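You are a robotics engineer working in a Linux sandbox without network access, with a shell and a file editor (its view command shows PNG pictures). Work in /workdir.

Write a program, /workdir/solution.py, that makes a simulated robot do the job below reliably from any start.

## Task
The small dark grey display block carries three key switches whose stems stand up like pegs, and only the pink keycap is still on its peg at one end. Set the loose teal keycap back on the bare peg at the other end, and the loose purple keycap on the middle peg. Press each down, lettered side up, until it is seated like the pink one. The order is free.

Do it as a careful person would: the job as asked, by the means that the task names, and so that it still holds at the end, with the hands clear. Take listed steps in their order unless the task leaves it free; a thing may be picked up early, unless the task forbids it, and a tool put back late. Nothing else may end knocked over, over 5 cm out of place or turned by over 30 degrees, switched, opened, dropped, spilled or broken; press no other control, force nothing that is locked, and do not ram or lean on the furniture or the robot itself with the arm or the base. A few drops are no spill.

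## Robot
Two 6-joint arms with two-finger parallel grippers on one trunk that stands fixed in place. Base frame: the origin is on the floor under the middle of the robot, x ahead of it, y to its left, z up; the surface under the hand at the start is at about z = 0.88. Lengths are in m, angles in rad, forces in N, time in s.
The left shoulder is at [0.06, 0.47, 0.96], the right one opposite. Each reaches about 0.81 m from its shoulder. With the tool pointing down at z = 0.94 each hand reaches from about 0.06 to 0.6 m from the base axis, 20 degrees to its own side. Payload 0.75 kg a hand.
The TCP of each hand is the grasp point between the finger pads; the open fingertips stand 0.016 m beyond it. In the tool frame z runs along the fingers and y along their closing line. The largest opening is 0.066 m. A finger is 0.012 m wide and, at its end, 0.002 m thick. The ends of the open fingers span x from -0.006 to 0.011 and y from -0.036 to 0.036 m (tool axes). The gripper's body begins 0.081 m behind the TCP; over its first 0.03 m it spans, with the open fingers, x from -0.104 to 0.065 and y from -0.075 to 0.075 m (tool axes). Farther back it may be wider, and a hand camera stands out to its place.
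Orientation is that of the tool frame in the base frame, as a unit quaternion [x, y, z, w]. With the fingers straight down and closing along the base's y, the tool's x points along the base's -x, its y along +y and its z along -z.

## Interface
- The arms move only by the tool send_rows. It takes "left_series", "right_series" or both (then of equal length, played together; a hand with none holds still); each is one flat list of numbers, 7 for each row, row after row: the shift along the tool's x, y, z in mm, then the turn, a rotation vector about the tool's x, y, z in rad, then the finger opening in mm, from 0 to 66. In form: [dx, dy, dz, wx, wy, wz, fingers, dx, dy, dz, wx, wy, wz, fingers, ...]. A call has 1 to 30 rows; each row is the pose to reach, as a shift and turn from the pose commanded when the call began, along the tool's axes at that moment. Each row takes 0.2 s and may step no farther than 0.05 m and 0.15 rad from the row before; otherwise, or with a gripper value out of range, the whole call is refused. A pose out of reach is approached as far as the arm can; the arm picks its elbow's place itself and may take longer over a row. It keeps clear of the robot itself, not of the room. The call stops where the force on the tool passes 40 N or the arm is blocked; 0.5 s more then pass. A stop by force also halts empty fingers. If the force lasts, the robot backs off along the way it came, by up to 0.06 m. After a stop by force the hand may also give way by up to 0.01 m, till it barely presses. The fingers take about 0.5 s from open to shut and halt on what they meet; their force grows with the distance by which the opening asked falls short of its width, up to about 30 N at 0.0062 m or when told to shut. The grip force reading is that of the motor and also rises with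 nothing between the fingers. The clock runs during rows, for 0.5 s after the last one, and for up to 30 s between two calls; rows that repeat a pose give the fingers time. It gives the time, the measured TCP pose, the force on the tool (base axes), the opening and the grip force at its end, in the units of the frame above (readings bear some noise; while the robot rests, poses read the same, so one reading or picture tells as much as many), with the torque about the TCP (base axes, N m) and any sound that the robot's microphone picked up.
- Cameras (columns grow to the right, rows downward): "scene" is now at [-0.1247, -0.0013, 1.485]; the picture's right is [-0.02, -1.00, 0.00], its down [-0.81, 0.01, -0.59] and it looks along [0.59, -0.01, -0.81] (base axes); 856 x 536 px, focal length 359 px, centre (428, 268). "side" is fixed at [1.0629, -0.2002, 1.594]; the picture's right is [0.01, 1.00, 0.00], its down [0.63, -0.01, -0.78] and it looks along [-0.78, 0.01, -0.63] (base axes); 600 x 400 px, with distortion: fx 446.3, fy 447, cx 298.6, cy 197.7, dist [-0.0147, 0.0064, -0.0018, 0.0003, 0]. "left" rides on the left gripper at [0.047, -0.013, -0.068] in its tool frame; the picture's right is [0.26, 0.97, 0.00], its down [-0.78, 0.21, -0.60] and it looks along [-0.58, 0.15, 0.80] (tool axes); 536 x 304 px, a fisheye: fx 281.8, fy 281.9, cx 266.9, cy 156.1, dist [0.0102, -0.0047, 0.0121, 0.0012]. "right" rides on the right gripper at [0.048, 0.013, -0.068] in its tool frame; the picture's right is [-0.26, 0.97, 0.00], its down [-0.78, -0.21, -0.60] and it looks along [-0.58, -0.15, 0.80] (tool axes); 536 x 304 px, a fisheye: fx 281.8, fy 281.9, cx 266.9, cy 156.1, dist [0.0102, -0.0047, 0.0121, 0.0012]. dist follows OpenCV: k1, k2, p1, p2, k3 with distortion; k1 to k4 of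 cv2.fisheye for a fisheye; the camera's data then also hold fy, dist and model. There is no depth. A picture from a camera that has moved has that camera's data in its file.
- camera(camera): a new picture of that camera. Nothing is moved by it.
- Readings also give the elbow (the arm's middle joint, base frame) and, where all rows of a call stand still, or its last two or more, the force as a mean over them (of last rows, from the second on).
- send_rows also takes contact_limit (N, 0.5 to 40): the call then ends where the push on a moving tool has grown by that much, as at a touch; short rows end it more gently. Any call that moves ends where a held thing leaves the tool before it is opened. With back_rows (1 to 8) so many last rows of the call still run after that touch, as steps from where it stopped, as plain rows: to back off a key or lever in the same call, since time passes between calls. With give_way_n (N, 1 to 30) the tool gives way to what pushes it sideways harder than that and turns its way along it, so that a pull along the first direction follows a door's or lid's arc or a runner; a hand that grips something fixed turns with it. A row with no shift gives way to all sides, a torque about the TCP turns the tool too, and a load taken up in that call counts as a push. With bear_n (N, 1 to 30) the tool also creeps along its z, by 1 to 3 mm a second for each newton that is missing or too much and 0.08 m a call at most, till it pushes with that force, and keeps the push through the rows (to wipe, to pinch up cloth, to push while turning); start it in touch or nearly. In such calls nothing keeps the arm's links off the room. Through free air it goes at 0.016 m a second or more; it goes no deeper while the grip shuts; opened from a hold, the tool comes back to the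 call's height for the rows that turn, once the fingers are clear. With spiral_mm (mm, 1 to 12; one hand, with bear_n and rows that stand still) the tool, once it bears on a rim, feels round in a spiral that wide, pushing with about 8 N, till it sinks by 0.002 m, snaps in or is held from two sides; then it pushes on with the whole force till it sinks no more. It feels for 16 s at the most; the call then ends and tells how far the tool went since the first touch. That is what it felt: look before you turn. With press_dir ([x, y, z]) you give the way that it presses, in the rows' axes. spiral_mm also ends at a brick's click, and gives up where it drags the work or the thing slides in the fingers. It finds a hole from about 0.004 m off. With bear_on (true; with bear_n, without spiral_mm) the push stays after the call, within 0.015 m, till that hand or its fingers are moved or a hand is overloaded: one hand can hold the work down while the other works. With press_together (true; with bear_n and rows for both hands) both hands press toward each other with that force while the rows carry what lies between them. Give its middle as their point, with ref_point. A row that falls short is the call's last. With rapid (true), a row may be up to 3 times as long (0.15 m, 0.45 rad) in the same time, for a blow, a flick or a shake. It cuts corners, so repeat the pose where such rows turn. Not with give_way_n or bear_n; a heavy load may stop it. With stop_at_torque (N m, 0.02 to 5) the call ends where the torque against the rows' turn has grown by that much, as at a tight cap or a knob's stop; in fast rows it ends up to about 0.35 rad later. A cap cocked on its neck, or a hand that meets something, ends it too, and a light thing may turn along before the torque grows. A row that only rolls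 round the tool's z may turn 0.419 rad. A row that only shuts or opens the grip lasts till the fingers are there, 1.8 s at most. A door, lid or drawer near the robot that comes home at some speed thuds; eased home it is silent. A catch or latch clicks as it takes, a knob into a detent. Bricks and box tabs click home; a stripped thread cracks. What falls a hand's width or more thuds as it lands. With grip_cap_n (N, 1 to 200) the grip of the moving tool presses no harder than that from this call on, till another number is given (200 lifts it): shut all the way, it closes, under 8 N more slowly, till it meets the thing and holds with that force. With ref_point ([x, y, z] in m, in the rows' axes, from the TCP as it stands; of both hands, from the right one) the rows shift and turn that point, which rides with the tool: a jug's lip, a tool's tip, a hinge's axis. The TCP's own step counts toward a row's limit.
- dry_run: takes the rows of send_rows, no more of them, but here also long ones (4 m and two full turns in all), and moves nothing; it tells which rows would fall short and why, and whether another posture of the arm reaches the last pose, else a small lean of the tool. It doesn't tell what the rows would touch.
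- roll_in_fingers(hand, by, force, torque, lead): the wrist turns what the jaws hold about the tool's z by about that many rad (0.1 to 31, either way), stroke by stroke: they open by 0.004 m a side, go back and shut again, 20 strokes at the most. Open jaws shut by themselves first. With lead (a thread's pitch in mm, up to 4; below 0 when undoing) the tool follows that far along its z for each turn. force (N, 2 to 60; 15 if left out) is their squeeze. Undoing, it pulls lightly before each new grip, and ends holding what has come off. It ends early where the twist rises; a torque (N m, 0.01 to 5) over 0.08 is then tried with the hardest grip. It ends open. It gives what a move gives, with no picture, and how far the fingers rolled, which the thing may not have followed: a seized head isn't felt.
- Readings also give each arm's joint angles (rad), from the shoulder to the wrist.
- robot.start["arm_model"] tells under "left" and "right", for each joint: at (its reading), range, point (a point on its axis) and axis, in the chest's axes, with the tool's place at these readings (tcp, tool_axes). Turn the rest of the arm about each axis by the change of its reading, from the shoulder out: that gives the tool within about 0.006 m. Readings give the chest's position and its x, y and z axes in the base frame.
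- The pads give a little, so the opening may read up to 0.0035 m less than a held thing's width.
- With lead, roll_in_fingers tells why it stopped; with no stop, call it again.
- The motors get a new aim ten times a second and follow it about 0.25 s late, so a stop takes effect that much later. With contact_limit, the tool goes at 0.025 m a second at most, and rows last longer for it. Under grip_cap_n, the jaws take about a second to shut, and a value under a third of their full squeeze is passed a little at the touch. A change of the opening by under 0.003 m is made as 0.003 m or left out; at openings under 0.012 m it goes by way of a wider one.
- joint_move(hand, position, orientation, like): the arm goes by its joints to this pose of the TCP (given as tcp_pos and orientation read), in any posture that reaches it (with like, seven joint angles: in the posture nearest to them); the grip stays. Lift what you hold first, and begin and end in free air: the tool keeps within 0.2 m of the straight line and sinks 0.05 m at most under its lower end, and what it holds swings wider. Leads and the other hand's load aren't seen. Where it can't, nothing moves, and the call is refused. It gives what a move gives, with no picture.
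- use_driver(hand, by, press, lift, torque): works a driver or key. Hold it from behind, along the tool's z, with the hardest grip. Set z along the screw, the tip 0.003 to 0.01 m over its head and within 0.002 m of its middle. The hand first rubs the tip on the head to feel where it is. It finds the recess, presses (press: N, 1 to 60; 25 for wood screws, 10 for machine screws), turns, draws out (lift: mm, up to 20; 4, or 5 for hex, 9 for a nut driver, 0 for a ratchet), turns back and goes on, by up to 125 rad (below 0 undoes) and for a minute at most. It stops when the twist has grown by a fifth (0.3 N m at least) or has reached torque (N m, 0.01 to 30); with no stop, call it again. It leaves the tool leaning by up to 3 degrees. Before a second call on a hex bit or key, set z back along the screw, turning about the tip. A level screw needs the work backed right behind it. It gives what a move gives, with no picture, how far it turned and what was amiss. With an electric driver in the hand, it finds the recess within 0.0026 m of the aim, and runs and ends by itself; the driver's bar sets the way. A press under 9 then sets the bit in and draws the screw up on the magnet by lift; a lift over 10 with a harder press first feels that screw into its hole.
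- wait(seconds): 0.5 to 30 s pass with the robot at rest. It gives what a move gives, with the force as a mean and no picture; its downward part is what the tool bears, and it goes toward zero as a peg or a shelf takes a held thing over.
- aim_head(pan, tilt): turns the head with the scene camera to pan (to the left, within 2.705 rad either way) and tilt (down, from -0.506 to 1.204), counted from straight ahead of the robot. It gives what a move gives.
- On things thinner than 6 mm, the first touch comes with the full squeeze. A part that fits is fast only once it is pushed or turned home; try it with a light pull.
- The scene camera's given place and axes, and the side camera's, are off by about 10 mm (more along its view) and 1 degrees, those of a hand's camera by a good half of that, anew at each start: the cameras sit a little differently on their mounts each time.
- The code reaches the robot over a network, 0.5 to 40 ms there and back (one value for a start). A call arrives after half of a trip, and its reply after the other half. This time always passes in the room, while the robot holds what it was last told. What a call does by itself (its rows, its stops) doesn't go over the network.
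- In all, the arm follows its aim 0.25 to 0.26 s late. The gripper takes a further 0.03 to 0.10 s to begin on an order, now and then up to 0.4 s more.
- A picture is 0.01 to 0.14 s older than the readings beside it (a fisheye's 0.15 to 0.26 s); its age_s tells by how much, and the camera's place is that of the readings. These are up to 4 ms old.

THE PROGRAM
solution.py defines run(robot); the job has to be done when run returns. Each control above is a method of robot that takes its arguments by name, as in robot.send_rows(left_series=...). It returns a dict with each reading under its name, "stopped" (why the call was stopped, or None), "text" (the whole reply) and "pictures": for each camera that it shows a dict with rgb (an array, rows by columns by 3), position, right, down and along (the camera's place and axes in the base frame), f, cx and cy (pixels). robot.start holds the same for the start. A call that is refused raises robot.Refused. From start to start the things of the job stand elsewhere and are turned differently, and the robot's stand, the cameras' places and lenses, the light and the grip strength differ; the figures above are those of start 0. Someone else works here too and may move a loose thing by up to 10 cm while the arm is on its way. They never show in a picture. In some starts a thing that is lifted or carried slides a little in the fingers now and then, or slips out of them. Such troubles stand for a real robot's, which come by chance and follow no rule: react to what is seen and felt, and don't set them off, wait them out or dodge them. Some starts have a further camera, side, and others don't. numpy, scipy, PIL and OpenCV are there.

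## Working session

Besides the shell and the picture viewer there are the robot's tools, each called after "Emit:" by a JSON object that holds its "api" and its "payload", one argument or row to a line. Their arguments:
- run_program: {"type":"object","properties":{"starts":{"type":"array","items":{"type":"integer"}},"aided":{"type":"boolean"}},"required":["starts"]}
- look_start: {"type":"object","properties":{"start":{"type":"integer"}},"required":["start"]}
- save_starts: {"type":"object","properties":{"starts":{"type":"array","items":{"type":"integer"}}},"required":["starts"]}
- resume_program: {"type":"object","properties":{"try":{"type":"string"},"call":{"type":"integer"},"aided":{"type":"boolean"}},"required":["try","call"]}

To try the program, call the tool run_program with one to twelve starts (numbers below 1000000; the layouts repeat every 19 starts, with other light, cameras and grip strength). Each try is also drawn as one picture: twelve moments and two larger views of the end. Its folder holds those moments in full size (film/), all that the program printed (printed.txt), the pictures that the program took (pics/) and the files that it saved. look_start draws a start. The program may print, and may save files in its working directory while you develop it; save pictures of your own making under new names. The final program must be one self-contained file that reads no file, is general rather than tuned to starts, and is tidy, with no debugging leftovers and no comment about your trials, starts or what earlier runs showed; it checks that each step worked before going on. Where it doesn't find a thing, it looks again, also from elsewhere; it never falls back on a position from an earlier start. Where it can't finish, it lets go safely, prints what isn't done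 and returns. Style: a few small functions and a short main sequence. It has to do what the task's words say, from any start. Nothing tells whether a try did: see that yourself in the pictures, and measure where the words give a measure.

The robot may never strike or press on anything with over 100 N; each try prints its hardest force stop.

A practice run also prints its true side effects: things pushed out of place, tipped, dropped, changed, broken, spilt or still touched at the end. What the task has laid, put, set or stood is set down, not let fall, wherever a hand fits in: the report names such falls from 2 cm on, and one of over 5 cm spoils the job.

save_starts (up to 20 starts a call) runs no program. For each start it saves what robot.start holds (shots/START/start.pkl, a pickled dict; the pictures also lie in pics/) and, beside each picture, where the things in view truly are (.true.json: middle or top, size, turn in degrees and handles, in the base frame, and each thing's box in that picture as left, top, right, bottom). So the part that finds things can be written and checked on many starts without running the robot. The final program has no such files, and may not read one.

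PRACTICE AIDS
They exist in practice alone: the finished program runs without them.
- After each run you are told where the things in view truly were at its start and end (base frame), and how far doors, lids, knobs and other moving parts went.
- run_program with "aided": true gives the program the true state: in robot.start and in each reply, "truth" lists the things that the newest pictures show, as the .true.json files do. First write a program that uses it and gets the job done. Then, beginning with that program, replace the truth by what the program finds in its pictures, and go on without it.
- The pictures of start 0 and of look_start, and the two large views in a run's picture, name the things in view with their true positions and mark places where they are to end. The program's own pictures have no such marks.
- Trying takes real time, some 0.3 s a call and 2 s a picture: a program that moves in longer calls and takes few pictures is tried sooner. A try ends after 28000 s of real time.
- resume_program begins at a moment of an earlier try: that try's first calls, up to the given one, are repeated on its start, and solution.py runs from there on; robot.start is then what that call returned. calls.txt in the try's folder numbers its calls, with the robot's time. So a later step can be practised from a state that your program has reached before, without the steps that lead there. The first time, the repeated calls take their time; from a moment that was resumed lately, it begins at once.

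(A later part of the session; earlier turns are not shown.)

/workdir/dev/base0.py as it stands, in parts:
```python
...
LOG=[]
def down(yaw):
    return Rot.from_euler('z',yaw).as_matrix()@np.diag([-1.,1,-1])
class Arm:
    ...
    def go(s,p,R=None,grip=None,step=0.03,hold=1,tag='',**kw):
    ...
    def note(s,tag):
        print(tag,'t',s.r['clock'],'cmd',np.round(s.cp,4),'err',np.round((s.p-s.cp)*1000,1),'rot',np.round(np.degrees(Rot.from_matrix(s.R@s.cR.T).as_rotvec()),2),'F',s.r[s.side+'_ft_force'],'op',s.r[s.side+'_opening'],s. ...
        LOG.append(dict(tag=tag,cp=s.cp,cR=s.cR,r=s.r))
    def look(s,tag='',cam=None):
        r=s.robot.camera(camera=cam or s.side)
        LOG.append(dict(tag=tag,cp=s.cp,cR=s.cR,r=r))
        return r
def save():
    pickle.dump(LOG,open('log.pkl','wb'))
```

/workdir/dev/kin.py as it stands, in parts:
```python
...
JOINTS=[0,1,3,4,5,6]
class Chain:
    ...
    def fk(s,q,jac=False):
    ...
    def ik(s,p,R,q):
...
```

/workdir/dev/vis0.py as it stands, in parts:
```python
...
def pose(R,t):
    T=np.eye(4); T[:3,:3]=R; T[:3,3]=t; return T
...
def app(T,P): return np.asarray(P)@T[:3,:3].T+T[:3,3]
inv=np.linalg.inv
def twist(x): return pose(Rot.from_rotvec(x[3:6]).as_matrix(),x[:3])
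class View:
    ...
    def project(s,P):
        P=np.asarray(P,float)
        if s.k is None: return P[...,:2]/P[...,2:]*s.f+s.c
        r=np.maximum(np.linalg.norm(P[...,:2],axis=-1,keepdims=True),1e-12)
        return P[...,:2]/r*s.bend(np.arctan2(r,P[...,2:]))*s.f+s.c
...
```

```bash
cd /workdir; cat > dev/fing2.py <<'E'
import sys; sys.path.insert(0,'dev')
from vis0 import *
import pickle
from scipy.optimize import least_squares
from scipy.sparse import lil_matrix
np.set_printoptions(precision=2,suppress=True,linewidth=200)
D=[];obs=[];idx={}
for i in range(19):
    s=pickle.load(open(f'shots/{i}/start.pkl','rb'))
    for h in('left','right'):
        v=View(s['pictures'][h]); Tt=pose(Rot.from_quat(s[h+'_orientation']).as_matrix(),s[h+'_tcp_pos'])
        idx[i,h]=len(D); obs.append((len(D),v,s[h+'_opening'])); D.append((i,h,inv(Tt)@v.T))
for i in (2,3,5,6,8,12):
    for l in pickle.load(open(f'runs/004_start{i}/log.pkl','rb')):
        if l['tag'].startswith('fing'):
            _,h,op=l['tag'].split(); obs.append((idx[i,h],View(l['r']['pictures'][h]),float(op)))
names='xa xb ya yb za zb sx sy th sx2 sy2 dx'.split()
g0=np.array([5,-5,0,0,16,16,.18,0,1.5,.2,.3,0])
def pts(g,op,side):
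    xa,xb,ya,yb,za,zb,sx,sy,th,sx2,sy2,dx=g; P=[];Dd=[];K=[]; o=op*500; h=22
    for s in(-1,1):
        A=np.array([xa+s*dx,s*(o+ya),za]); B=np.array([xb+s*dx,s*(o+yb),zb]); C=A+[0,s*th,0]
        for k,(a,d,t) in enumerate([(A,B-A,np.linspace(.15,.85,8)),(B,np.array([-sx,s*sy,-1])*h,np.linspace(.1,1,14)),(C,np.array([sx2,s*sy2,-1])*h,np.linspace(.1,1,14))]):
            if k==1 and op<0.04 and s==(-1 if side=='left' else 1): continue
            if k<2 and op<0.01: continue
            P.append(a+t[:,None]*d); Dd.append(np.tile(d,(len(t),1))); K+=[k+3*(s>0)]*len(t)
    return np.vstack(P)/1000,np.vstack(Dd)/1000,np.array(K)
def meas(view,T,P,D,K,reach):
    u=view.project(app(T,P)); d=view.project(app(T,P+D*0.01))-u; d/=np.linalg.norm(d,axis=1)[:,None]
    n=np.c_[-d[:,1],d[:,0]]
    o=np.arange(-reach-1,reach+1.01,0.25)
    g=(u[:,None]+o[None,:,None]*n[:,None]).astype(np.float32)
    prof=cv2.remap(np.sqrt(view.img.mean(2)),g[...,0],g[...,1],cv2.INTER_CUBIC)
    G=np.abs(prof[:,6:]-prof[:,:-6]); oo=o[3:-3]
    return u+oo[np.argmax(G,1)][:,None]*n,n
g=g0.copy(); X=np.zeros((len(D),6)); ng=len(g)
for reach in(25,25,16,10,6,4,3,3):
    M=[meas(v,inv(D[k][2]@twist(X[k])),*pts(g,op,D[k][1]),reach) for k,v,op in obs]
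    def one(j,gg,x):
        k,v,op=obs[j]; u,n=M[j]
        return np.sum((v.project(app(inv(D[k][2]@twist(x)),pts(gg,op,D[k][1])[0]))-u)*n,1)
    for it in range(4):
        H=np.zeros((ng+X.size,)*2); b=np.zeros(len(H)); allr=[]
        for j,(k,v,op) in enumerate(obs):
            r=one(j,g,X[k]); allr.append(r)
            J=np.array([(one(j,g+e*1e-4,X[k])-r)/1e-4 for e in np.eye(ng)]+[(one(j,g,X[k]+e*1e-6)-r)/1e-6 for e in np.eye(6)]).T
            w=1/(1+(r/(reach/6))**2)/0.7**2; ii=np.r_[np.arange(ng),ng+6*k+np.arange(6)]
            H[np.ix_(ii,ii)]+=J.T@(w[:,None]*J); b[ii]-=J.T@(w*r)
        pw=np.r_[1/np.array([3,3,1,1,2,2,.2,.1,2,.2,.2,1])**2*(100 if reach>12 else 1),np.tile(1/np.array([.004]*3+[.01]*3)**2,len(D))]
        x=np.r_[g-g0,X.ravel()]; d=np.linalg.solve(H+np.diag(pw),b-pw*x)
        g+=d[:ng]; X+=d[ng:].reshape(-1,6)
    print(reach,dict(zip(names,np.round(g,3).tolist())),np.median(np.abs(np.concatenate(allr))))
for h in('left','right'):
    E=np.array([np.r_[((d[2]@twist(X[k]))[:3,3]-d[2][:3,3])*1000,np.degrees(d[2][:3,:3]@X[k,3:])] for k,d in enumerate(D) if d[1]==h])
    print(h,E.mean(0),E.std(0)); print(E[[2,3,5,6,8,12]])
for j in range(38,58):
    k,v,op=obs[j]; K=pts(g,op,D[k][1])[2]; r=one(j,g,X[k])
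    print(D[k][:2],op,np.array([np.median(r[K==q]) if (K==q).any() else np.nan for q in range(6)]))
E
time python3 dev/fing2.py
```

```text
25 {'xa': 5.885, 'xb': -5.476, 'ya': -1.012, 'yb': 0.867, 'za': 13.966, 'zb': 17.806, 'sx': 0.221, 'sy': 0.016, 'th': 4.293, 'sx2': 0.213, 'sy2': 0.318, 'dx': -0.395} 0.8955368069656318
25 {'xa': 5.989, 'xb': -5.363, 'ya': -0.889, 'yb': 0.559, 'za': 13.64, 'zb': 18.11, 'sx': 0.328, 'sy': 0.064, 'th': 2.818, 'sx2': 0.182, 'sy2': 0.415, 'dx': -0.164} 0.4796390599104887
16 {'xa': 5.795, 'xb': -5.138, 'ya': -0.052, 'yb': 0.464, 'za': 15.199, 'zb': 16.665, 'sx': 0.333, 'sy': 0.068, 'th': 0.648, 'sx2': 0.186, 'sy2': 0.41, 'dx': -0.103} 0.41618176153247555
10 {'xa': 8.31, 'xb': -1.944, 'ya': 0.203, 'yb': 0.257, 'za': 14.832, 'zb': 15.25, 'sx': 0.343, 'sy': 0.077, 'th': 0.722, 'sx2': 0.197, 'sy2': 0.383, 'dx': -0.047} 0.3318245367026404
6 {'xa': 7.928, 'xb': -1.939, 'ya': 0.315, 'yb': 0.103, 'za': 15.278, 'zb': 15.036, 'sx': 0.341, 'sy': 0.082, 'th': 0.78, 'sx2': 0.215, 'sy2': 0.357, 'dx': -0.015} 0.2995059044655517
4 {'xa': 7.631, 'xb': -2.02, 'ya': 0.289, 'yb': 0.012, 'za': 15.537, 'zb': 14.974, 'sx': 0.343, 'sy': 0.086, 'th': 1.061, 'sx2': 0.227, 'sy2': 0.34, 'dx': -0.008} 0.27151303011274797
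3 {'xa': 7.557, 'xb': -2.119, 'ya': 0.223, 'yb': -0.007, 'za': 15.615, 'zb': 15.14, 'sx': 0.346, 'sy': 0.09, 'th': 1.236, 'sx2': 0.218, 'sy2': 0.369, 'dx': -0.001} 0.2564604836644315
3 {'xa': 7.568, 'xb': -2.102, 'ya': 0.151, 'yb': -0.047, 'za': 15.551, 'zb': 15.152, 'sx': 0.35, 'sy': 0.092, 'th': 1.34, 'sx2': 0.206, 'sy2': 0.404, 'dx': -0.005} 0.24327714341368778
left [-0.41 -0.28  0.83 -0.7   0.04  0.57] [2.73 3.34 8.27 2.78 0.47 2.87]
[[ -0.14   0.59  -1.25   0.04   0.26   0.38]
 [  5.31  -5.53 -19.14   3.17  -1.2   -6.33]
 [  2.4   -2.31  -6.08   0.18   0.88   0.41]
 [ -1.72  -2.3   -9.32   0.01   0.15   0.21]
 [ -1.46   4.15   5.59   0.52   0.38   0.24]
 [  2.25  -4.03  11.47 -10.95  -0.54   7.67]]
right [-0.1   0.98 -0.56  0.74 -0.05 -0.7 ] [3.95 3.36 5.6  2.62 0.54 1.84]
[[ 6.21  2.44 -3.56 -0.49  0.33  0.59]
 [ 5.5   4.   -0.04  8.05 -1.46 -6.3 ]
 [ 1.46  6.41 10.23  8.26 -1.5  -4.58]
 [-1.41 -0.16  8.52 -0.84  0.5  -0.24]
 [-3.98 -2.02  3.43 -0.17  0.19 -0.14]
 [-5.62  0.06 -0.07 -0.64 -0.05  0.1 ]]
(2, 'left') 0.066 [ 0.01 -0.02  0.09 -0.03 -0.03 -0.06]
(2, 'left') 0.0441 [ 0.21  0.22  0.06 -0.47 -0.2  -0.01]
(2, 'left') 0.0279 [-0.09   nan -0.22  0.19  0.31  0.02]
(2, 'left') 0.0159 [ 0.11   nan -0.29  0.12  0.33 -0.02]
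(2, 'left') 0.006 [  nan   nan -0.17   nan   nan -0.17]
(2, 'right') 0.066 [-0.   -0.05  0.18  0.11  0.04 -0.07]
(2, 'right') 0.0441 [ 0.21 -0.06  0.17 -0.27 -0.13 -0.18]
(2, 'right') 0.0279 [-0.3  -0.55 -0.05  0.19   nan  0.34]
(2, 'right') 0.0159 [-0.33 -0.58 -0.01  0.35   nan  0.46]
(2, 'right') 0.006 [ nan  nan 0.17  nan  nan 0.24]
(3, 'left') 0.066 [-2.97  1.97 -0.43  1.9  -1.32 -0.65]
(3, 'left') 0.0439 [ 3.45  1.57 -1.83  3.28 -0.9  -0.25]
(3, 'left') 0.0281 [ 1.03   nan -1.16  0.42  0.67 -1.29]
(3, 'left') 0.0161 [-1.27   nan  0.11  0.83 -1.93  0.4 ]
(3, 'left') 0.006 [  nan   nan  1.87   nan   nan -1.47]
(3, 'right') 0.066 [-0.2   1.14 -0.88  2.09  0.86 -0.32]
(3, 'right') 0.0439 [ 1.24  0.35 -1.45  2.12 -1.41 -1.72]
(3, 'right') 0.0281 [ 2.05  0.92 -1.13  2.19   nan -0.18]
(3, 'right') 0.0161 [ 2.32  0.34 -1.84  2.71   nan -1.01]
(3, 'right') 0.006 [  nan   nan -0.42   nan   nan -3.73]
real	0m11.058s
user	0m10.700s
sys	0m0.392s
```

```bash
cd /workdir; python3 - <<'E'
s=open('dev/fing2.py').read()
s=s.replace("g0=np.array([5,-5,0,0,16,16,.18,0,1.5,.2,.3,0])","g0=np.array([7.4,-2.4,0,0,15.6,15.6,.35,0.09,1.3,.2,.4,0])")
s=s.replace("for reach in(25,25,16,10,6,4,3,3):","""for k in range(len(D)):
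    _,v,op=obs[k]; P,Dd,K=pts(g,op,D[k][1]); T=inv(D[k][2])
    u=v.project(app(T,P)); d=v.project(app(T,P+Dd*.01))-u; d/=np.linalg.norm(d,axis=1)[:,None]; n=np.c_[-d[:,1],d[:,0]]
    n*=np.where((K%3==2)^(K>2),1,-1)[:,None]
    im=cv2.GaussianBlur(np.log(v.img.mean(2)+10),(0,0),1.5)
    a=np.arange(-.018,.0181,.001); S=np.stack(np.meshgrid(a,a,a),-1).reshape(-1,3)
    U=v.project(app(T,P)[None]-S[:,None])
    def at(U):
        U=np.clip(np.round(U).astype(int),0,[535,303]); return im[U[...,1],U[...,0]]
    sc=(at(U+2.5*n)-at(U-2.5*n)).mean(1)
    j=np.argmax(np.abs(sc)); X[k,:3]=S[j]; print(round(float(sc[j]),2),end=' ')
for reach in(6,6,4,3,3,3,2,2):""")
s=s.replace("[2,3,5,6,8,12]])\n","[2,3,5,6,8,12]])\n").replace("range(38,58)","range(48,58)")
open('dev/fing2.py','w').write(s)
E
time python3 dev/fing2.py
```

```text
0.76 0.86 0.82 0.79 0.87 0.79 0.76 0.84 0.83 0.78 0.88 0.81 0.83 0.85 0.75 0.86 0.94 0.84 0.74 0.82 0.86 0.91 0.84 0.8 0.84 0.86 0.78 0.85 0.79 0.69 0.72 0.78 0.85 0.89 0.8 0.78 0.82 0.78 6 {'xa': 9.513, 'xb': -0.15, 'ya': 0.028, 'yb': -0.098, 'za': 15.151, 'zb': 14.954, 'sx': 0.36, 'sy': 0.099, 'th': 1.623, 'sx2': 0.201, 'sy2': 0.434, 'dx': 0.021} 0.1554665903864285
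6 {'xa': 9.471, 'xb': -0.136, 'ya': 0.038, 'yb': -0.099, 'za': 15.214, 'zb': 14.933, 'sx': 0.366, 'sy': 0.101, 'th': 1.7, 'sx2': 0.201, 'sy2': 0.435, 'dx': 0.01} 0.17459912603772282
4 {'xa': 9.478, 'xb': -0.139, 'ya': 0.034, 'yb': -0.101, 'za': 15.203, 'zb': 14.941, 'sx': 0.366, 'sy': 0.102, 'th': 1.689, 'sx2': 0.2, 'sy2': 0.437, 'dx': 0.01} 0.22405309922616234
3 {'xa': 9.464, 'xb': -0.134, 'ya': 0.041, 'yb': -0.101, 'za': 15.219, 'zb': 14.936, 'sx': 0.366, 'sy': 0.101, 'th': 1.705, 'sx2': 0.201, 'sy2': 0.435, 'dx': 0.012} 0.22673675807461158
3 {'xa': 9.478, 'xb': -0.141, 'ya': 0.042, 'yb': -0.103, 'za': 15.22, 'zb': 14.938, 'sx': 0.365, 'sy': 0.101, 'th': 1.66, 'sx2': 0.201, 'sy2': 0.437, 'dx': 0.009} 0.22565340325692324
3 {'xa': 9.465, 'xb': -0.14, 'ya': 0.038, 'yb': -0.101, 'za': 15.205, 'zb': 14.941, 'sx': 0.366, 'sy': 0.101, 'th': 1.708, 'sx2': 0.201, 'sy2': 0.436, 'dx': 0.01} 0.22907254979810854
2 {'xa': 9.467, 'xb': -0.141, 'ya': 0.048, 'yb': -0.103, 'za': 15.227, 'zb': 14.933, 'sx': 0.365, 'sy': 0.101, 'th': 1.678, 'sx2': 0.201, 'sy2': 0.436, 'dx': 0.012} 0.22567213395858093
2 {'xa': 9.472, 'xb': -0.135, 'ya': 0.05, 'yb': -0.104, 'za': 15.236, 'zb': 14.928, 'sx': 0.365, 'sy': 0.101, 'th': 1.646, 'sx2': 0.201, 'sy2': 0.437, 'dx': 0.009} 0.2227540199236832
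left [-1.16  0.64  1.32 -0.19  0.05  0.06] [4.09 3.71 4.89 0.27 0.25 0.3 ]
[[ 2.18  0.14 -0.91 -0.22 -0.06  0.28]
 [-5.5  -7.47  1.94 -0.02 -0.17  0.38]
 [ 4.79 -2.81 -5.62 -0.11  0.52  0.31]
 [ 0.61 -2.54 -8.97 -0.14 -0.16  0.19]
 [ 0.94  3.87  5.97  0.34 -0.02  0.18]
 [-6.98  5.35  3.69 -0.5   0.26  0.1 ]]
right [ 0.76  0.26 -1.1  -0.08 -0.06  0.06] [4.07 3.24 5.6  0.24 0.22 0.34]
[[ 8.77  2.86 -2.93 -0.22 -0.17  0.62]
 [-2.23 -2.46 -7.09  0.5   0.42  0.1 ]
 [-5.51 -2.39  6.51  0.1   0.14  0.21]
 [ 0.99  0.22  8.99 -0.57  0.05 -0.19]
 [-1.56 -1.64  3.89  0.1  -0.27 -0.09]
 [-3.36  0.44  0.25 -0.39 -0.35  0.13]]
(3, 'left') 0.066 [-0.   -0.   -0.25 -0.15  0.2  -0.03]
(3, 'left') 0.0439 [-0.13 -0.26 -0.12  0.22  0.09  0.1 ]
(3, 'left') 0.0281 [-0.     nan  0.01 -0.14 -0.03 -0.02]
(3, 'left') 0.0161 [ 1.74   nan  0.01 -0.27  0.22 -0.01]
(3, 'left') 0.006 [  nan   nan  0.     nan   nan -0.01]
(3, 'right') 0.066 [ 0.22 -0.02 -0.01 -0.23  0.01 -0.14]
(3, 'right') 0.0439 [-0.14 -0.26 -0.    0.02  0.26  0.24]
(3, 'right') 0.0281 [-0.01 -0.01  0.13  0.01   nan  0.01]
(3, 'right') 0.0161 [-0.01 -0.25  0.13  0.01   nan  0.01]
(3, 'right') 0.006 [ nan  nan 0.26  nan  nan 0.02]
real	0m39.262s
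user	0m33.310s
sys	0m6.124s
```

```bash
cd /workdir; cat > dev/col.py <<'E'
import sys; sys.path.insert(0,'dev')
from vis0 import *
import pickle, json
import matplotlib; matplotlib.use('Agg'); import matplotlib.pyplot as plt
E
python3 dev/col.py; cat > dev/col.py <<'E'
import sys; sys.path.insert(0,'dev')
from vis0 import *
import pickle, json
np.set_printoptions(precision=2,suppress=True,linewidth=200)
tiles=[];stats={}
for i in range(19):
    s=pickle.load(open(f'shots/{i}/start.pkl','rb'))
    row=[]
    for c in ('scene','left','right'):
        im=s['pictures'][c]['rgb']; L=np.log(im+4.); ch=np.dstack([L[...,0]-L[...,1],L[...,2]-L[...,1]])
        lum=im.mean(2); tab=(lum>np.percentile(lum,55))&(lum<np.percentile(lum,95))&(ch[...,0]-ch[...,1]>np.median(ch[...,0]-ch[...,1]))
        t=np.median(ch[tab],0); stats.setdefault((c,'table'),[]).append(np.r_[t,np.median(lum[tab])])
        for th in json.load(open(f'shots/{i}/pics/000_{c}.true.json'))['things']:
            if th['name']!='keycap': continue
            k='pink' if th['centre'][2]>.9 else 'teal' if th['centre'][1]>.05 else 'purple'
            x0,y0,x1,y1=th['box']; x,y=(x0+x1)//2,(y0+y1)//2
            if not(2<x<im.shape[1]-3 and 2<y<im.shape[0]-3) or lum[y,x]<45: continue
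            p=ch[y-2:y+2,x-2:x+2].reshape(-1,2); stats.setdefault((c=='scene',k),[]).append(np.r_[np.median(p,0)-t,lum[y,x]/np.median(lum[tab])])
    T=json.load(open(f'shots/{i}/pics/000_scene.true.json'))['things']
    b=[t for t in T if t['name']=='keycap display block'][0]; d=lambda p,sg:np.hypot(p[0]-.06,p[1]-sg*.47)
    e=np.array(b['centre'][:2])-.032*np.array([np.cos(np.radians(b['yaw'])),np.sin(np.radians(b['yaw']))])
    caps=sorted([t['centre'] for t in T if t['name']=='keycap' and t['centre'][2]<.9],key=lambda c:c[1])
    print(i,'yaw',b['yaw'],'L/R: teal',np.array([d(caps[-1],1),d(caps[-1],-1)]),'end',np.array([d(e,1),d(e,-1)]),'purple',np.array([d(caps[0],1),d(caps[0],-1)]),'mid',np.array([d(b['centre'],1),d(b['centre'],-1)]))
for k,v in stats.items(): v=np.array(v); print(k,len(v),np.percentile(v,[0,15,50,85,100],axis=0).T.round(2).tolist())
E
python3 dev/col.py
```

```text
Traceback (most recent call last):
  File "/workdir/dev/col.py", line 4, in <module>
    import matplotlib; matplotlib.use('Agg'); import matplotlib.pyplot as plt
    ^^^^^^^^^^^^^^^^^
ModuleNotFoundError: No module named 'matplotlib'
Traceback (most recent call last):
  File "/workdir/dev/col.py", line 16, in <module>
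    x0,y0,x1,y1=th['box']; x,y=(x0+x1)//2,(y0+y1)//2
                ~~^^^^^^^
KeyError: 'box'
```

```bash
cd /workdir; sed -i "s/if th\['name'\]!='keycap': continue/if th['name']!='keycap' or 'box' not in th: continue/" dev/col.py; python3 dev/col.py
```

```text
0 yaw -86.0 L/R: teal [0.47 0.78] end [0.58 0.69] purple [0.61 0.58] mid [0.6  0.66]
1 yaw -79.0 L/R: teal [0.47 0.71] end [0.45 0.62] purple [0.63 0.51] mid [0.48 0.59]
2 yaw -149.0 L/R: teal [0.47 0.71] end [0.47 0.62] purple [0.63 0.51] mid [0.47 0.59]
3 yaw -163.0 L/R: teal [0.47 0.71] end [0.54 0.55] purple [0.63 0.51] mid [0.54 0.53]
4 yaw 67.0 L/R: teal [0.47 0.71] end [0.56 0.68] purple [0.63 0.51] mid [0.55 0.71]
5 yaw -64.0 L/R: teal [0.5  0.66] end [0.46 0.58] purple [0.67 0.47] mid [0.5  0.56]
6 yaw -33.0 L/R: teal [0.47 0.71] end [0.49 0.52] purple [0.63 0.51] mid [0.51 0.52]
7 yaw 83.0 L/R: teal [0.43 0.75] end [0.43 0.61] purple [0.59 0.55] mid [0.4  0.64]
8 yaw 106.0 L/R: teal [0.47 0.71] end [0.48 0.57] purple [0.63 0.51] mid [0.45 0.59]
9 yaw -54.0 L/R: teal [0.5  0.66] end [0.55 0.63] purple [0.67 0.47] mid [0.58 0.62]
10 yaw -79.0 L/R: teal [0.43 0.75] end [0.4  0.62] purple [0.59 0.55] mid [0.43 0.59]
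11 yaw -21.0 L/R: teal [0.43 0.75] end [0.49 0.54] purple [0.59 0.55] mid [0.52 0.54]
12 yaw -154.0 L/R: teal [0.47 0.71] end [0.5  0.58] purple [0.63 0.51] mid [0.5  0.55]
13 yaw -58.0 L/R: teal [0.47 0.71] end [0.54 0.68] purple [0.63 0.51] mid [0.57 0.67]
14 yaw -38.0 L/R: teal [0.5  0.66] end [0.51 0.58] purple [0.67 0.47] mid [0.54 0.58]
15 yaw 176.0 L/R: teal [0.5  0.66] end [0.6  0.65] purple [0.67 0.47] mid [0.57 0.63]
16 yaw 178.0 L/R: teal [0.47 0.71] end [0.53 0.53] purple [0.63 0.51] mid [0.51 0.52]
17 yaw -88.0 L/R: teal [0.43 0.75] end [0.47 0.64] purple [0.59 0.55] mid [0.49 0.62]
18 yaw -69.0 L/R: teal [0.43 0.75] end [0.42 0.68] purple [0.59 0.55] mid [0.45 0.66]
('scene', 'table') 19 [[0.0, 0.06, 0.13, 0.15, 0.19], [-0.16, -0.13, -0.11, -0.05, -0.01], [102.33, 110.33, 115.67, 133.5, 169.67]]
(True, 'teal') 19 [[-0.77, -0.73, -0.69, -0.64, -0.6], [0.01, 0.09, 0.1, 0.12, 0.13], [0.58, 0.68, 0.76, 0.98, 1.08]]
(True, 'pink') 19 [[0.13, 0.16, 0.19, 0.2, 0.29], [0.09, 0.17, 0.19, 0.2, 0.21], [0.99, 1.18, 1.22, 1.36, 1.44]]
(True, 'purple') 19 [[0.06, 0.08, 0.11, 0.13, 0.19], [0.4, 0.47, 0.5, 0.56, 0.6], [0.57, 0.72, 0.91, 0.99, 1.08]]
('left', 'table') 19 [[0.09, 0.11, 0.14, 0.18, 0.21], [-0.17, -0.16, -0.13, -0.1, -0.05], [106.67, 120.53, 127.33, 140.43, 148.67]]
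(False, 'teal') 31 [[-0.86, -0.83, -0.78, -0.74, -0.71], [0.1, 0.11, 0.12, 0.13, 0.13], [0.56, 0.73, 0.85, 0.89, 0.92]]
('right', 'table') 19 [[0.05, 0.1, 0.15, 0.18, 0.18], [-0.18, -0.16, -0.12, -0.08, -0.05], [91.33, 114.83, 124.67, 143.6, 207.33]]
(False, 'pink') 17 [[-0.03, 0.15, 0.19, 0.22, 0.23], [0.18, 0.19, 0.2, 0.22, 0.23], [0.87, 1.16, 1.2, 1.28, 1.41]]
(False, 'purple') 34 [[0.1, 0.11, 0.13, 0.14, 0.18], [0.54, 0.56, 0.59, 0.61, 0.63], [0.5, 0.74, 0.86, 0.89, 0.92]]
```

```bash
cd /workdir; sed -i "s/^        print(tag,'t'/        if 0: print(tag,'t'/" dev/base0.py; cat > dev/e4.py <<'E'
def run(robot):
    o=Arm(robot,'right'); o.go([0.3,-0.35,1.1])
    a=Arm(robot,'left'); c=Chain(robot.start,'left')
    a.go([0.31,0.075,0.975],down(-1.2),grip=24)
    q0=c.ik(a.cp,a.cR,np.array(a.r['left_joint angles'])[JOINTS])
    def goq(q,tag,**k):
        p,R=c.fk(q); a.go(p,R,tag=tag,**k); LOG[-1]['qc']=q.copy()
    seq=list(range(0,40,4))+list(range(40,-40,-4))+list(range(-40,20,2))
    for i,x in enumerate(seq):
        goq(q0+np.array([1,-.7,1,1,1,1])*x/1000,'all')
        if i%5==0: a.look('all')
    for i in range(4):
        a.r=robot.wait(seconds=1.0); a.note('wait')
    for i in range(3): a.go(a.cp,tag='hold',hold=5)
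    for rep in range(4):
        p,R=c.fk(q0)
        a.go(p+[0,0,.04],R,tag='up'); a.go(p,R,tag='down',step=(0.03,0.005)[rep%2]); a.look('down')
    for k in range(15):
        a.go(a.cp-[0,0,.001],tag='step')
    a.look('step')
    save()
E
cat dev/base0.py dev/kin.py dev/e4.py > solution.py
```

```text
(no output)
```

Emit:
{"api": "run_program", "payload": {
  "starts": [1]
}}

```text
start 1: the program ran to its end; ended at 98 s after 109 calls; force stops 0; side effects: none; picture: runs/005_start1/film.png
truly, at the start (base frame, m): keycap display block middle [0.319, 0.061, 0.893], turned -79.0 degrees; keycap middle [0.325, 0.03, 0.911], turned -79.0 degrees; keycap middle [0.38, -0.07, 0.884], turned -90.0 degrees; keycap middle [0.4, 0.15, 0.884], turned -90.0 degrees; divider strip middle [0.65, 0.193, 0.881], turned -91.0 degrees; red test key middle [0.55, -0.386, 0.915], slid to -0.0 (shut 0.0, open 0.004)
truly, at the end (base frame, m): keycap display block middle [0.319, 0.061, 0.893], turned -79.0 degrees; keycap middle [0.325, 0.03, 0.911], turned -79.0 degrees; keycap middle [0.4, 0.15, 0.884], turned -90.0 degrees; keycap middle [0.38, -0.07, 0.884], turned -90.0 degrees; red test key middle [0.55, -0.386, 0.915], slid to -0.0 (shut 0.0, open 0.004); yellow test key middle [0.55, -0.41, 0.915], slid to -0.0 (shut 0.0, open 0.004); green test key middle [0.55, -0.434, 0.915], slid to -0.0 (shut 0.0, open 0.004); blue test key middle [0.55, -0.458, 0.915], slid to -0.0 (shut 0.0, open 0.004); key tester middle [0.58, -0.43, 0.894], turned -90.0 degrees; key tester switch middle [0.598, -0.474, 0.908], turned to 9.0 degrees (shut 9.0, open -9.0); red-stem key switch middle [0.547, -0.565, 0.892], turned -66.0 degrees; number-pad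 switch plate middle [0.7, 0.044, 0.881], turned -89.0 degrees; divider strip middle [0.65, 0.193, 0.881], turned -91.0 degrees; brown-stem key switch middle [0.547, -0.598, 0.892], turned -96.0 degrees; red-stem key switch middle [0.584, -0.562, 0.892], turned -91.0 degrees; switch tray middle [0.565, -0.6, 0.889], turned -88.0 degrees
truly, parts that move: red test key slides from 0 (shut) to 4 (open) mm: -0 at the start, -0 to -0 on the way, -0 at the end; blue test key slides from 0 (shut) to 4 (open) mm: -0 at the start, -0 to -0 on the way, -0 at the end; yellow test key slides from 0 (shut) to 4 (open) mm: -0 at the start, -0 to -0 on the way, -0 at the end; green test key slides from 0 (shut) to 4 (open) mm: -0 at the start, -0 to -0 on the way, -0 at the end; key tester switch turns from 9 (shut) to -9 (open) degrees: 9 at the start, 9 to 9 on the way, 9 at the end
```

```bash
cd /workdir; cat > dev/a4.py <<'E'
import sys; sys.path.insert(0,'dev')
from kin import *
import pickle
np.set_printoptions(precision=1,suppress=True,linewidth=200)
st=pickle.load(open('shots/1/start.pkl','rb'))
L=pickle.load(open('runs/005_start1/log.pkl','rb'))
c=Chain(st,'left'); q0=None
for n,l in enumerate(L[1:]):
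    r=l['r']
    if 'left_tcp_pos' not in r: continue
    q=np.array(r['left_joint angles'])[JOINTS]
    qc=c.ik(l['cp'],l['cR'],q)
    if q0 is None: q0=qc
    if l['tag']=='all' and n%2 and n>30 and n<45: continue
    print(l['tag'].ljust(5),'%5.1f'%((qc-q0)[0]*1000),'lead',np.round((qc-q)*1000).astype(int),'err',(np.array(r['left_tcp_pos'])-l['cp'])*1000,r['left_ft_force'])
E
python3 dev/a4.py
```

```text
        0.0 lead [  2  13 -11   3  -2  -6] err [-0.7  3.6  1.7] [-9.8, 15.3, -3.1]
all    -0.0 lead [  2  11 -11   3  -2  -6] err [-0.7  3.3  1.8] [-7.9, 14.1, -1.5]
all     4.0 lead [ 2  6 -4  4  1 -2] err [0.5 1.3 1.4] [-8.4, 16.0, -5.6]
all     8.0 lead [ 3  2  2  5 -4  1] err [1.3 1.2 1.4] [-4.0, 10.0, -2.0]
all    12.0 lead [ 1 -1  2  9  0  0] err [2.2 0.6 0.3] [4.9, -6.5, 4.7]
all    16.0 lead [ 4 -4  3  4  4  2] err [ 2.6 -0.2 -1. ] [6.7, -8.4, 3.3]
all    20.0 lead [ 2 -6  7  4 -3  1] err [ 2.2 -0.1 -1. ] [0.3, 2.0, -1.3]
all    24.0 lead [ 0 -9  4  7  1 -1] err [ 1.7 -0.4 -3.2] [5.4, -7.3, 2.3]
all    28.0 lead [  2 -12   4   7   5   2] err [ 2.8 -1.1 -4.3] [6.6, -10.7, 2.5]
all    32.0 lead [  2 -15   3   6   6   2] err [ 2.6 -1.2 -6.1] [7.1, -12.0, 1.9]
all    36.0 lead [  3 -17   7   6   3   3] err [ 2.8 -1.2 -6. ] [7.5, -11.5, 0.2]
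all    40.0 lead [  3 -19   8   7   2   5] err [ 3.3 -1.1 -6.6] [8.0, -9.7, -0.7]
all    36.0 lead [ -1 -17   2   3  -2   1] err [ 0.  -0.7 -6.6] [7.2, -14.2, 2.8]
all    32.0 lead [ -3 -14  -2  -1  -6  -1] err [-2.1  0.3 -6.7] [-1.3, 0.8, -2.6]
all    28.0 lead [ -5 -11  -6   2  -7  -4] err [-3.   1.1 -6.2] [-4.6, 4.0, -3.1]
all    24.0 lead [-6 -8 -7  5 -9 -6] err [-3.3  1.8 -5.2] [-6.1, 7.4, -3.5]
all    20.0 lead [ -6  -5   0   1 -11  -6] err [-3.1  0.6 -2.6] [-6.3, 7.8, -1.6]
all    16.0 lead [ -3  -3  -4  -3 -10  -3] err [-3.4  1.3 -2.1] [-7.3, 9.7, -3.0]
all    12.0 lead [-6  0 -3  5 -9 -7] err [-3.1  1.1 -0.7] [-6.4, 8.5, -1.0]
all     8.0 lead [-4  3 -7  1 -1 -6] err [-2.5  0.4 -0.7] [-3.3, 4.3, 0.6]
all     4.0 lead [-3  6 -4 -3 -5 -3] err [-2.6  0.5  1.2] [-9.6, 14.5, -4.2]
all    -0.0 lead [-5  6 -1  5 -9 -7] err [-2.4  0.7  1.8] [-6.6, 8.3, -0.6]
all    -4.0 lead [-4  6 -5  1 -9 -6] err [-3.2  1.6  1.2] [-9.8, 14.2, -3.1]
all    -8.0 lead [-5  7 -6  2 -4 -7] err [-2.8  0.5  1.9] [-6.1, 7.6, -0.7]
all   -12.0 lead [-2  5 -4 -2 -8 -5] err [-2.7  1.3  0.9] [-10.1, 14.7, -4.0]
all   -16.0 lead [-4  6 -5  0 -7 -8] err [-3.   0.6  1.4] [-7.9, 9.9, -1.3]
all   -28.0 lead [ -4   6  -3  -2 -10  -4] err [-3.   1.3  1.2] [-10.5, 13.8, -3.6]
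all   -36.0 lead [-3  8 -4  2 -8 -5] err [-2.5  1.3  2. ] [-6.5, 8.8, -0.1]
all   -36.0 lead [ 2  3  0  2 -3  0] err [1.  1.2 1. ] [1.6, -1.3, 4.1]
all   -32.0 lead [ 1  0  4  6 -4 -1] err [1.4 0.1 0.7] [-0.4, 1.3, 0.6]
all   -28.0 lead [ 3 -3  2  0  2  3] err [ 2.   0.1 -0.9] [3.4, -4.0, 1.5]
all   -26.0 lead [ 4 -6  4  2 -1  3] err [ 1.8  0.3 -1.3] [-1.6, 4.3, -2.4]
all   -24.0 lead [ 2 -8  6  4  1  2] err [ 2.3 -0.5 -1.3] [3.0, -3.7, 0.4]
all   -22.0 lead [ 1 -9  8  6  3  0] err [ 2.2 -1.7 -1.8] [5.9, -6.4, 1.7]
all   -20.0 lead [ 3 -8  5  4  5  2] err [ 2.5 -1.1 -2.9] [6.6, -9.7, 3.0]
all   -18.0 lead [  3 -10   5   3   7   4] err [ 3.1 -1.4 -3.2] [6.5, -8.8, 2.6]
all   -16.0 lead [  1 -11   7   5   2   1] err [ 2.4 -1.  -3.7] [4.6, -5.4, 0.9]
all   -14.0 lead [  2 -13   9   3   0   3] err [ 2.6 -1.4 -3.8] [5.5, -6.1, 0.7]
all   -12.0 lead [  2 -14   4   5   2   3] err [ 2.3 -0.7 -5.9] [9.4, -11.8, 2.9]
all   -10.0 lead [  2 -15   1   7   4   4] err [ 2.6 -0.1 -7.1] [9.6, -13.2, 2.7]
all    -8.0 lead [  2 -17   0   6   6   4] err [ 2.4 -0.3 -7.8] [10.0, -14.2, 3.2]
all    -6.0 lead [  1 -18   2   4   1   2] err [ 1.  -0.5 -7.7] [5.4, -7.6, -1.9]
all    -4.0 lead [  3 -18   2   6   3   4] err [ 2.3 -0.  -8.5] [10.2, -15.0, 3.3]
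all    -2.0 lead [  3 -19   2   3   3   5] err [ 2.3 -0.6 -8.4] [7.5, -8.4, -1.2]
all     0.0 lead [  2 -20   4   5   4   3] err [ 2.3 -1.2 -8.6] [9.4, -13.7, 1.0]
all     2.0 lead [  2 -22   6   4   6  -2] err [ 2.9 -1.6 -8.8] [10.0, -15.6, 0.7]
all     4.0 lead [  0 -23   6   6  -1  -3] err [ 2.  -0.9 -9. ] [5.3, -6.6, -2.5]
all     6.0 lead [  2 -24   8   4   1  -1] err [ 2.7 -1.5 -8.9] [10.1, -12.9, 0.2]
all     8.0 lead [  1 -25   5   6   3  -1] err [  2.4  -0.8 -10.5] [12.0, -17.2, 0.9]
all    10.0 lead [  1 -26   7   5   0  -1] err [  2.3  -0.8 -10.1] [5.4, -6.4, -2.8]
all    12.0 lead [  1 -28   8   7   2   0] err [  2.5  -1.6 -10.4] [9.1, -13.4, 0.3]
all    14.0 lead [  2 -29  10   5   2   0] err [  2.7  -1.6 -10.5] [10.5, -15.6, 0.3]
all    16.0 lead [  0 -29   6   7   4  -2] err [  2.4  -1.5 -10.9] [11.6, -16.3, 0.9]
all    18.0 lead [  0 -28   7   6   1  -1] err [  2.   -1.1 -10.9] [9.0, -13.1, -1.8]
wait   18.0 lead [  0 -26   7   6  -1  -1] err [  1.7  -1.  -10.7] [7.8, -11.2, -2.3]
wait   18.0 lead [  0 -26   7   6  -1  -1] err [  1.5  -0.8 -10.5] [7.8, -11.5, -0.5]
wait   18.0 lead [ -1 -26   5   6  -1  -1] err [  1.4  -0.6 -10.3] [7.0, -10.6, -1.7]
wait   18.0 lead [ -1 -25   5   6  -1  -1] err [  1.2  -0.6 -10.1] [7.5, -8.9, -1.1]
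hold   18.0 lead [ -1 -25   5   6  -3  -1] err [ 1.  -0.5 -9.9] [7.1, -9.3, -1.3]
hold   18.0 lead [ -1 -23   5   6  -3  -1] err [ 0.8 -0.6 -9.7] [6.1, -8.5, -2.0]
hold   18.0 lead [ -1 -23   5   6  -3  -1] err [ 0.7 -0.6 -9.4] [5.5, -8.2, -1.7]
up     -0.0 lead [ -5 -20  -9   0   1  -6] err [ -2.3  -0.9 -12. ] [-2.7, 4.7, -8.6]
down   -0.0 lead [ -4  -8  11   0 -12  -4] err [-0.9 -1.6 -0.9] [5.1, -10.1, 6.1]
up     -0.0 lead [ -4 -20 -11   0  -1  -4] err [ -2.2  -0.  -12.5] [-1.7, 3.0, -8.5]
down   -0.0 lead [ -2  -8  15   0 -12  -4] err [-0.4 -1.8 -0.1] [5.2, -8.0, 5.4]
up     -0.0 lead [ -4 -18   0   0  -5  -4] err [-1.4 -1.  -9.2] [-4.2, 6.3, -7.7]
down   -0.0 lead [ -2  -8  15   0 -12  -4] err [-0.6 -1.8  0.3] [6.1, -7.2, 5.6]
up     -0.0 lead [ -4 -18   1   0  -5  -4] err [-0.9 -1.3 -8.7] [-3.5, 7.0, -8.7]
down   -0.0 lead [ -2  -8  13   0 -12  -4] err [-0.8 -1.3 -0.1] [5.4, -8.7, 4.8]
step    0.0 lead [ -2  -8  11   0 -12  -4] err [-0.7 -1.3 -0.4] [6.0, -8.3, 5.3]
step    0.0 lead [ -2  -7  11   0 -11  -4] err [-0.8 -1.1 -0.3] [4.1, -7.6, 5.0]
step    0.0 lead [ -2  -7  10   0 -11  -4] err [-0.7 -1.2  0. ] [4.0, -8.9, 5.5]
step    0.0 lead [ -2  -6  11   0 -12  -4] err [-0.6 -0.8  0.5] [4.8, -8.9, 5.8]
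step    0.0 lead [ -2  -6  10   0 -11  -4] err [-0.8 -0.9  0.3] [4.7, -8.7, 4.5]
step    0.0 lead [ -2  -5   9   0 -14  -4] err [-0.9 -0.6  0.5] [5.0, -8.0, 5.4]
step    0.0 lead [ -2  -5  10   0 -13  -4] err [-0.8 -0.7  0.9] [5.3, -8.0, 6.1]
step    0.0 lead [ -2  -4   9   0 -11  -4] err [-0.6 -0.6  0.5] [4.6, -8.2, 5.3]
step    0.0 lead [ -2  -4  10   0 -14  -4] err [-0.6 -0.6  1.4] [1.7, -2.9, 4.5]
step    0.0 lead [ -2  -3  12   0 -13  -4] err [-0.3 -1.1  2.2] [4.8, -6.1, 5.9]
step    0.0 lead [ -2  -2  13   0 -11  -4] err [-0.4 -1.3  2.3] [4.8, -6.7, 6.2]
step    0.0 lead [ -2  -2  12   0 -11  -4] err [-0.2 -1.   2.3] [2.9, -5.2, 6.3]
step    0.0 lead [ -2  -1  12   0 -14  -4] err [-0.2 -0.8  2.8] [3.0, -6.1, 5.2]
step    0.0 lead [ -2  -1  10   0 -11  -4] err [-0.7 -0.7  2.2] [3.6, -6.3, 5.2]
step    0.0 lead [ -2   0  12   0 -13  -4] err [-0.7 -0.7  3. ] [2.8, -3.8, 4.3]
```

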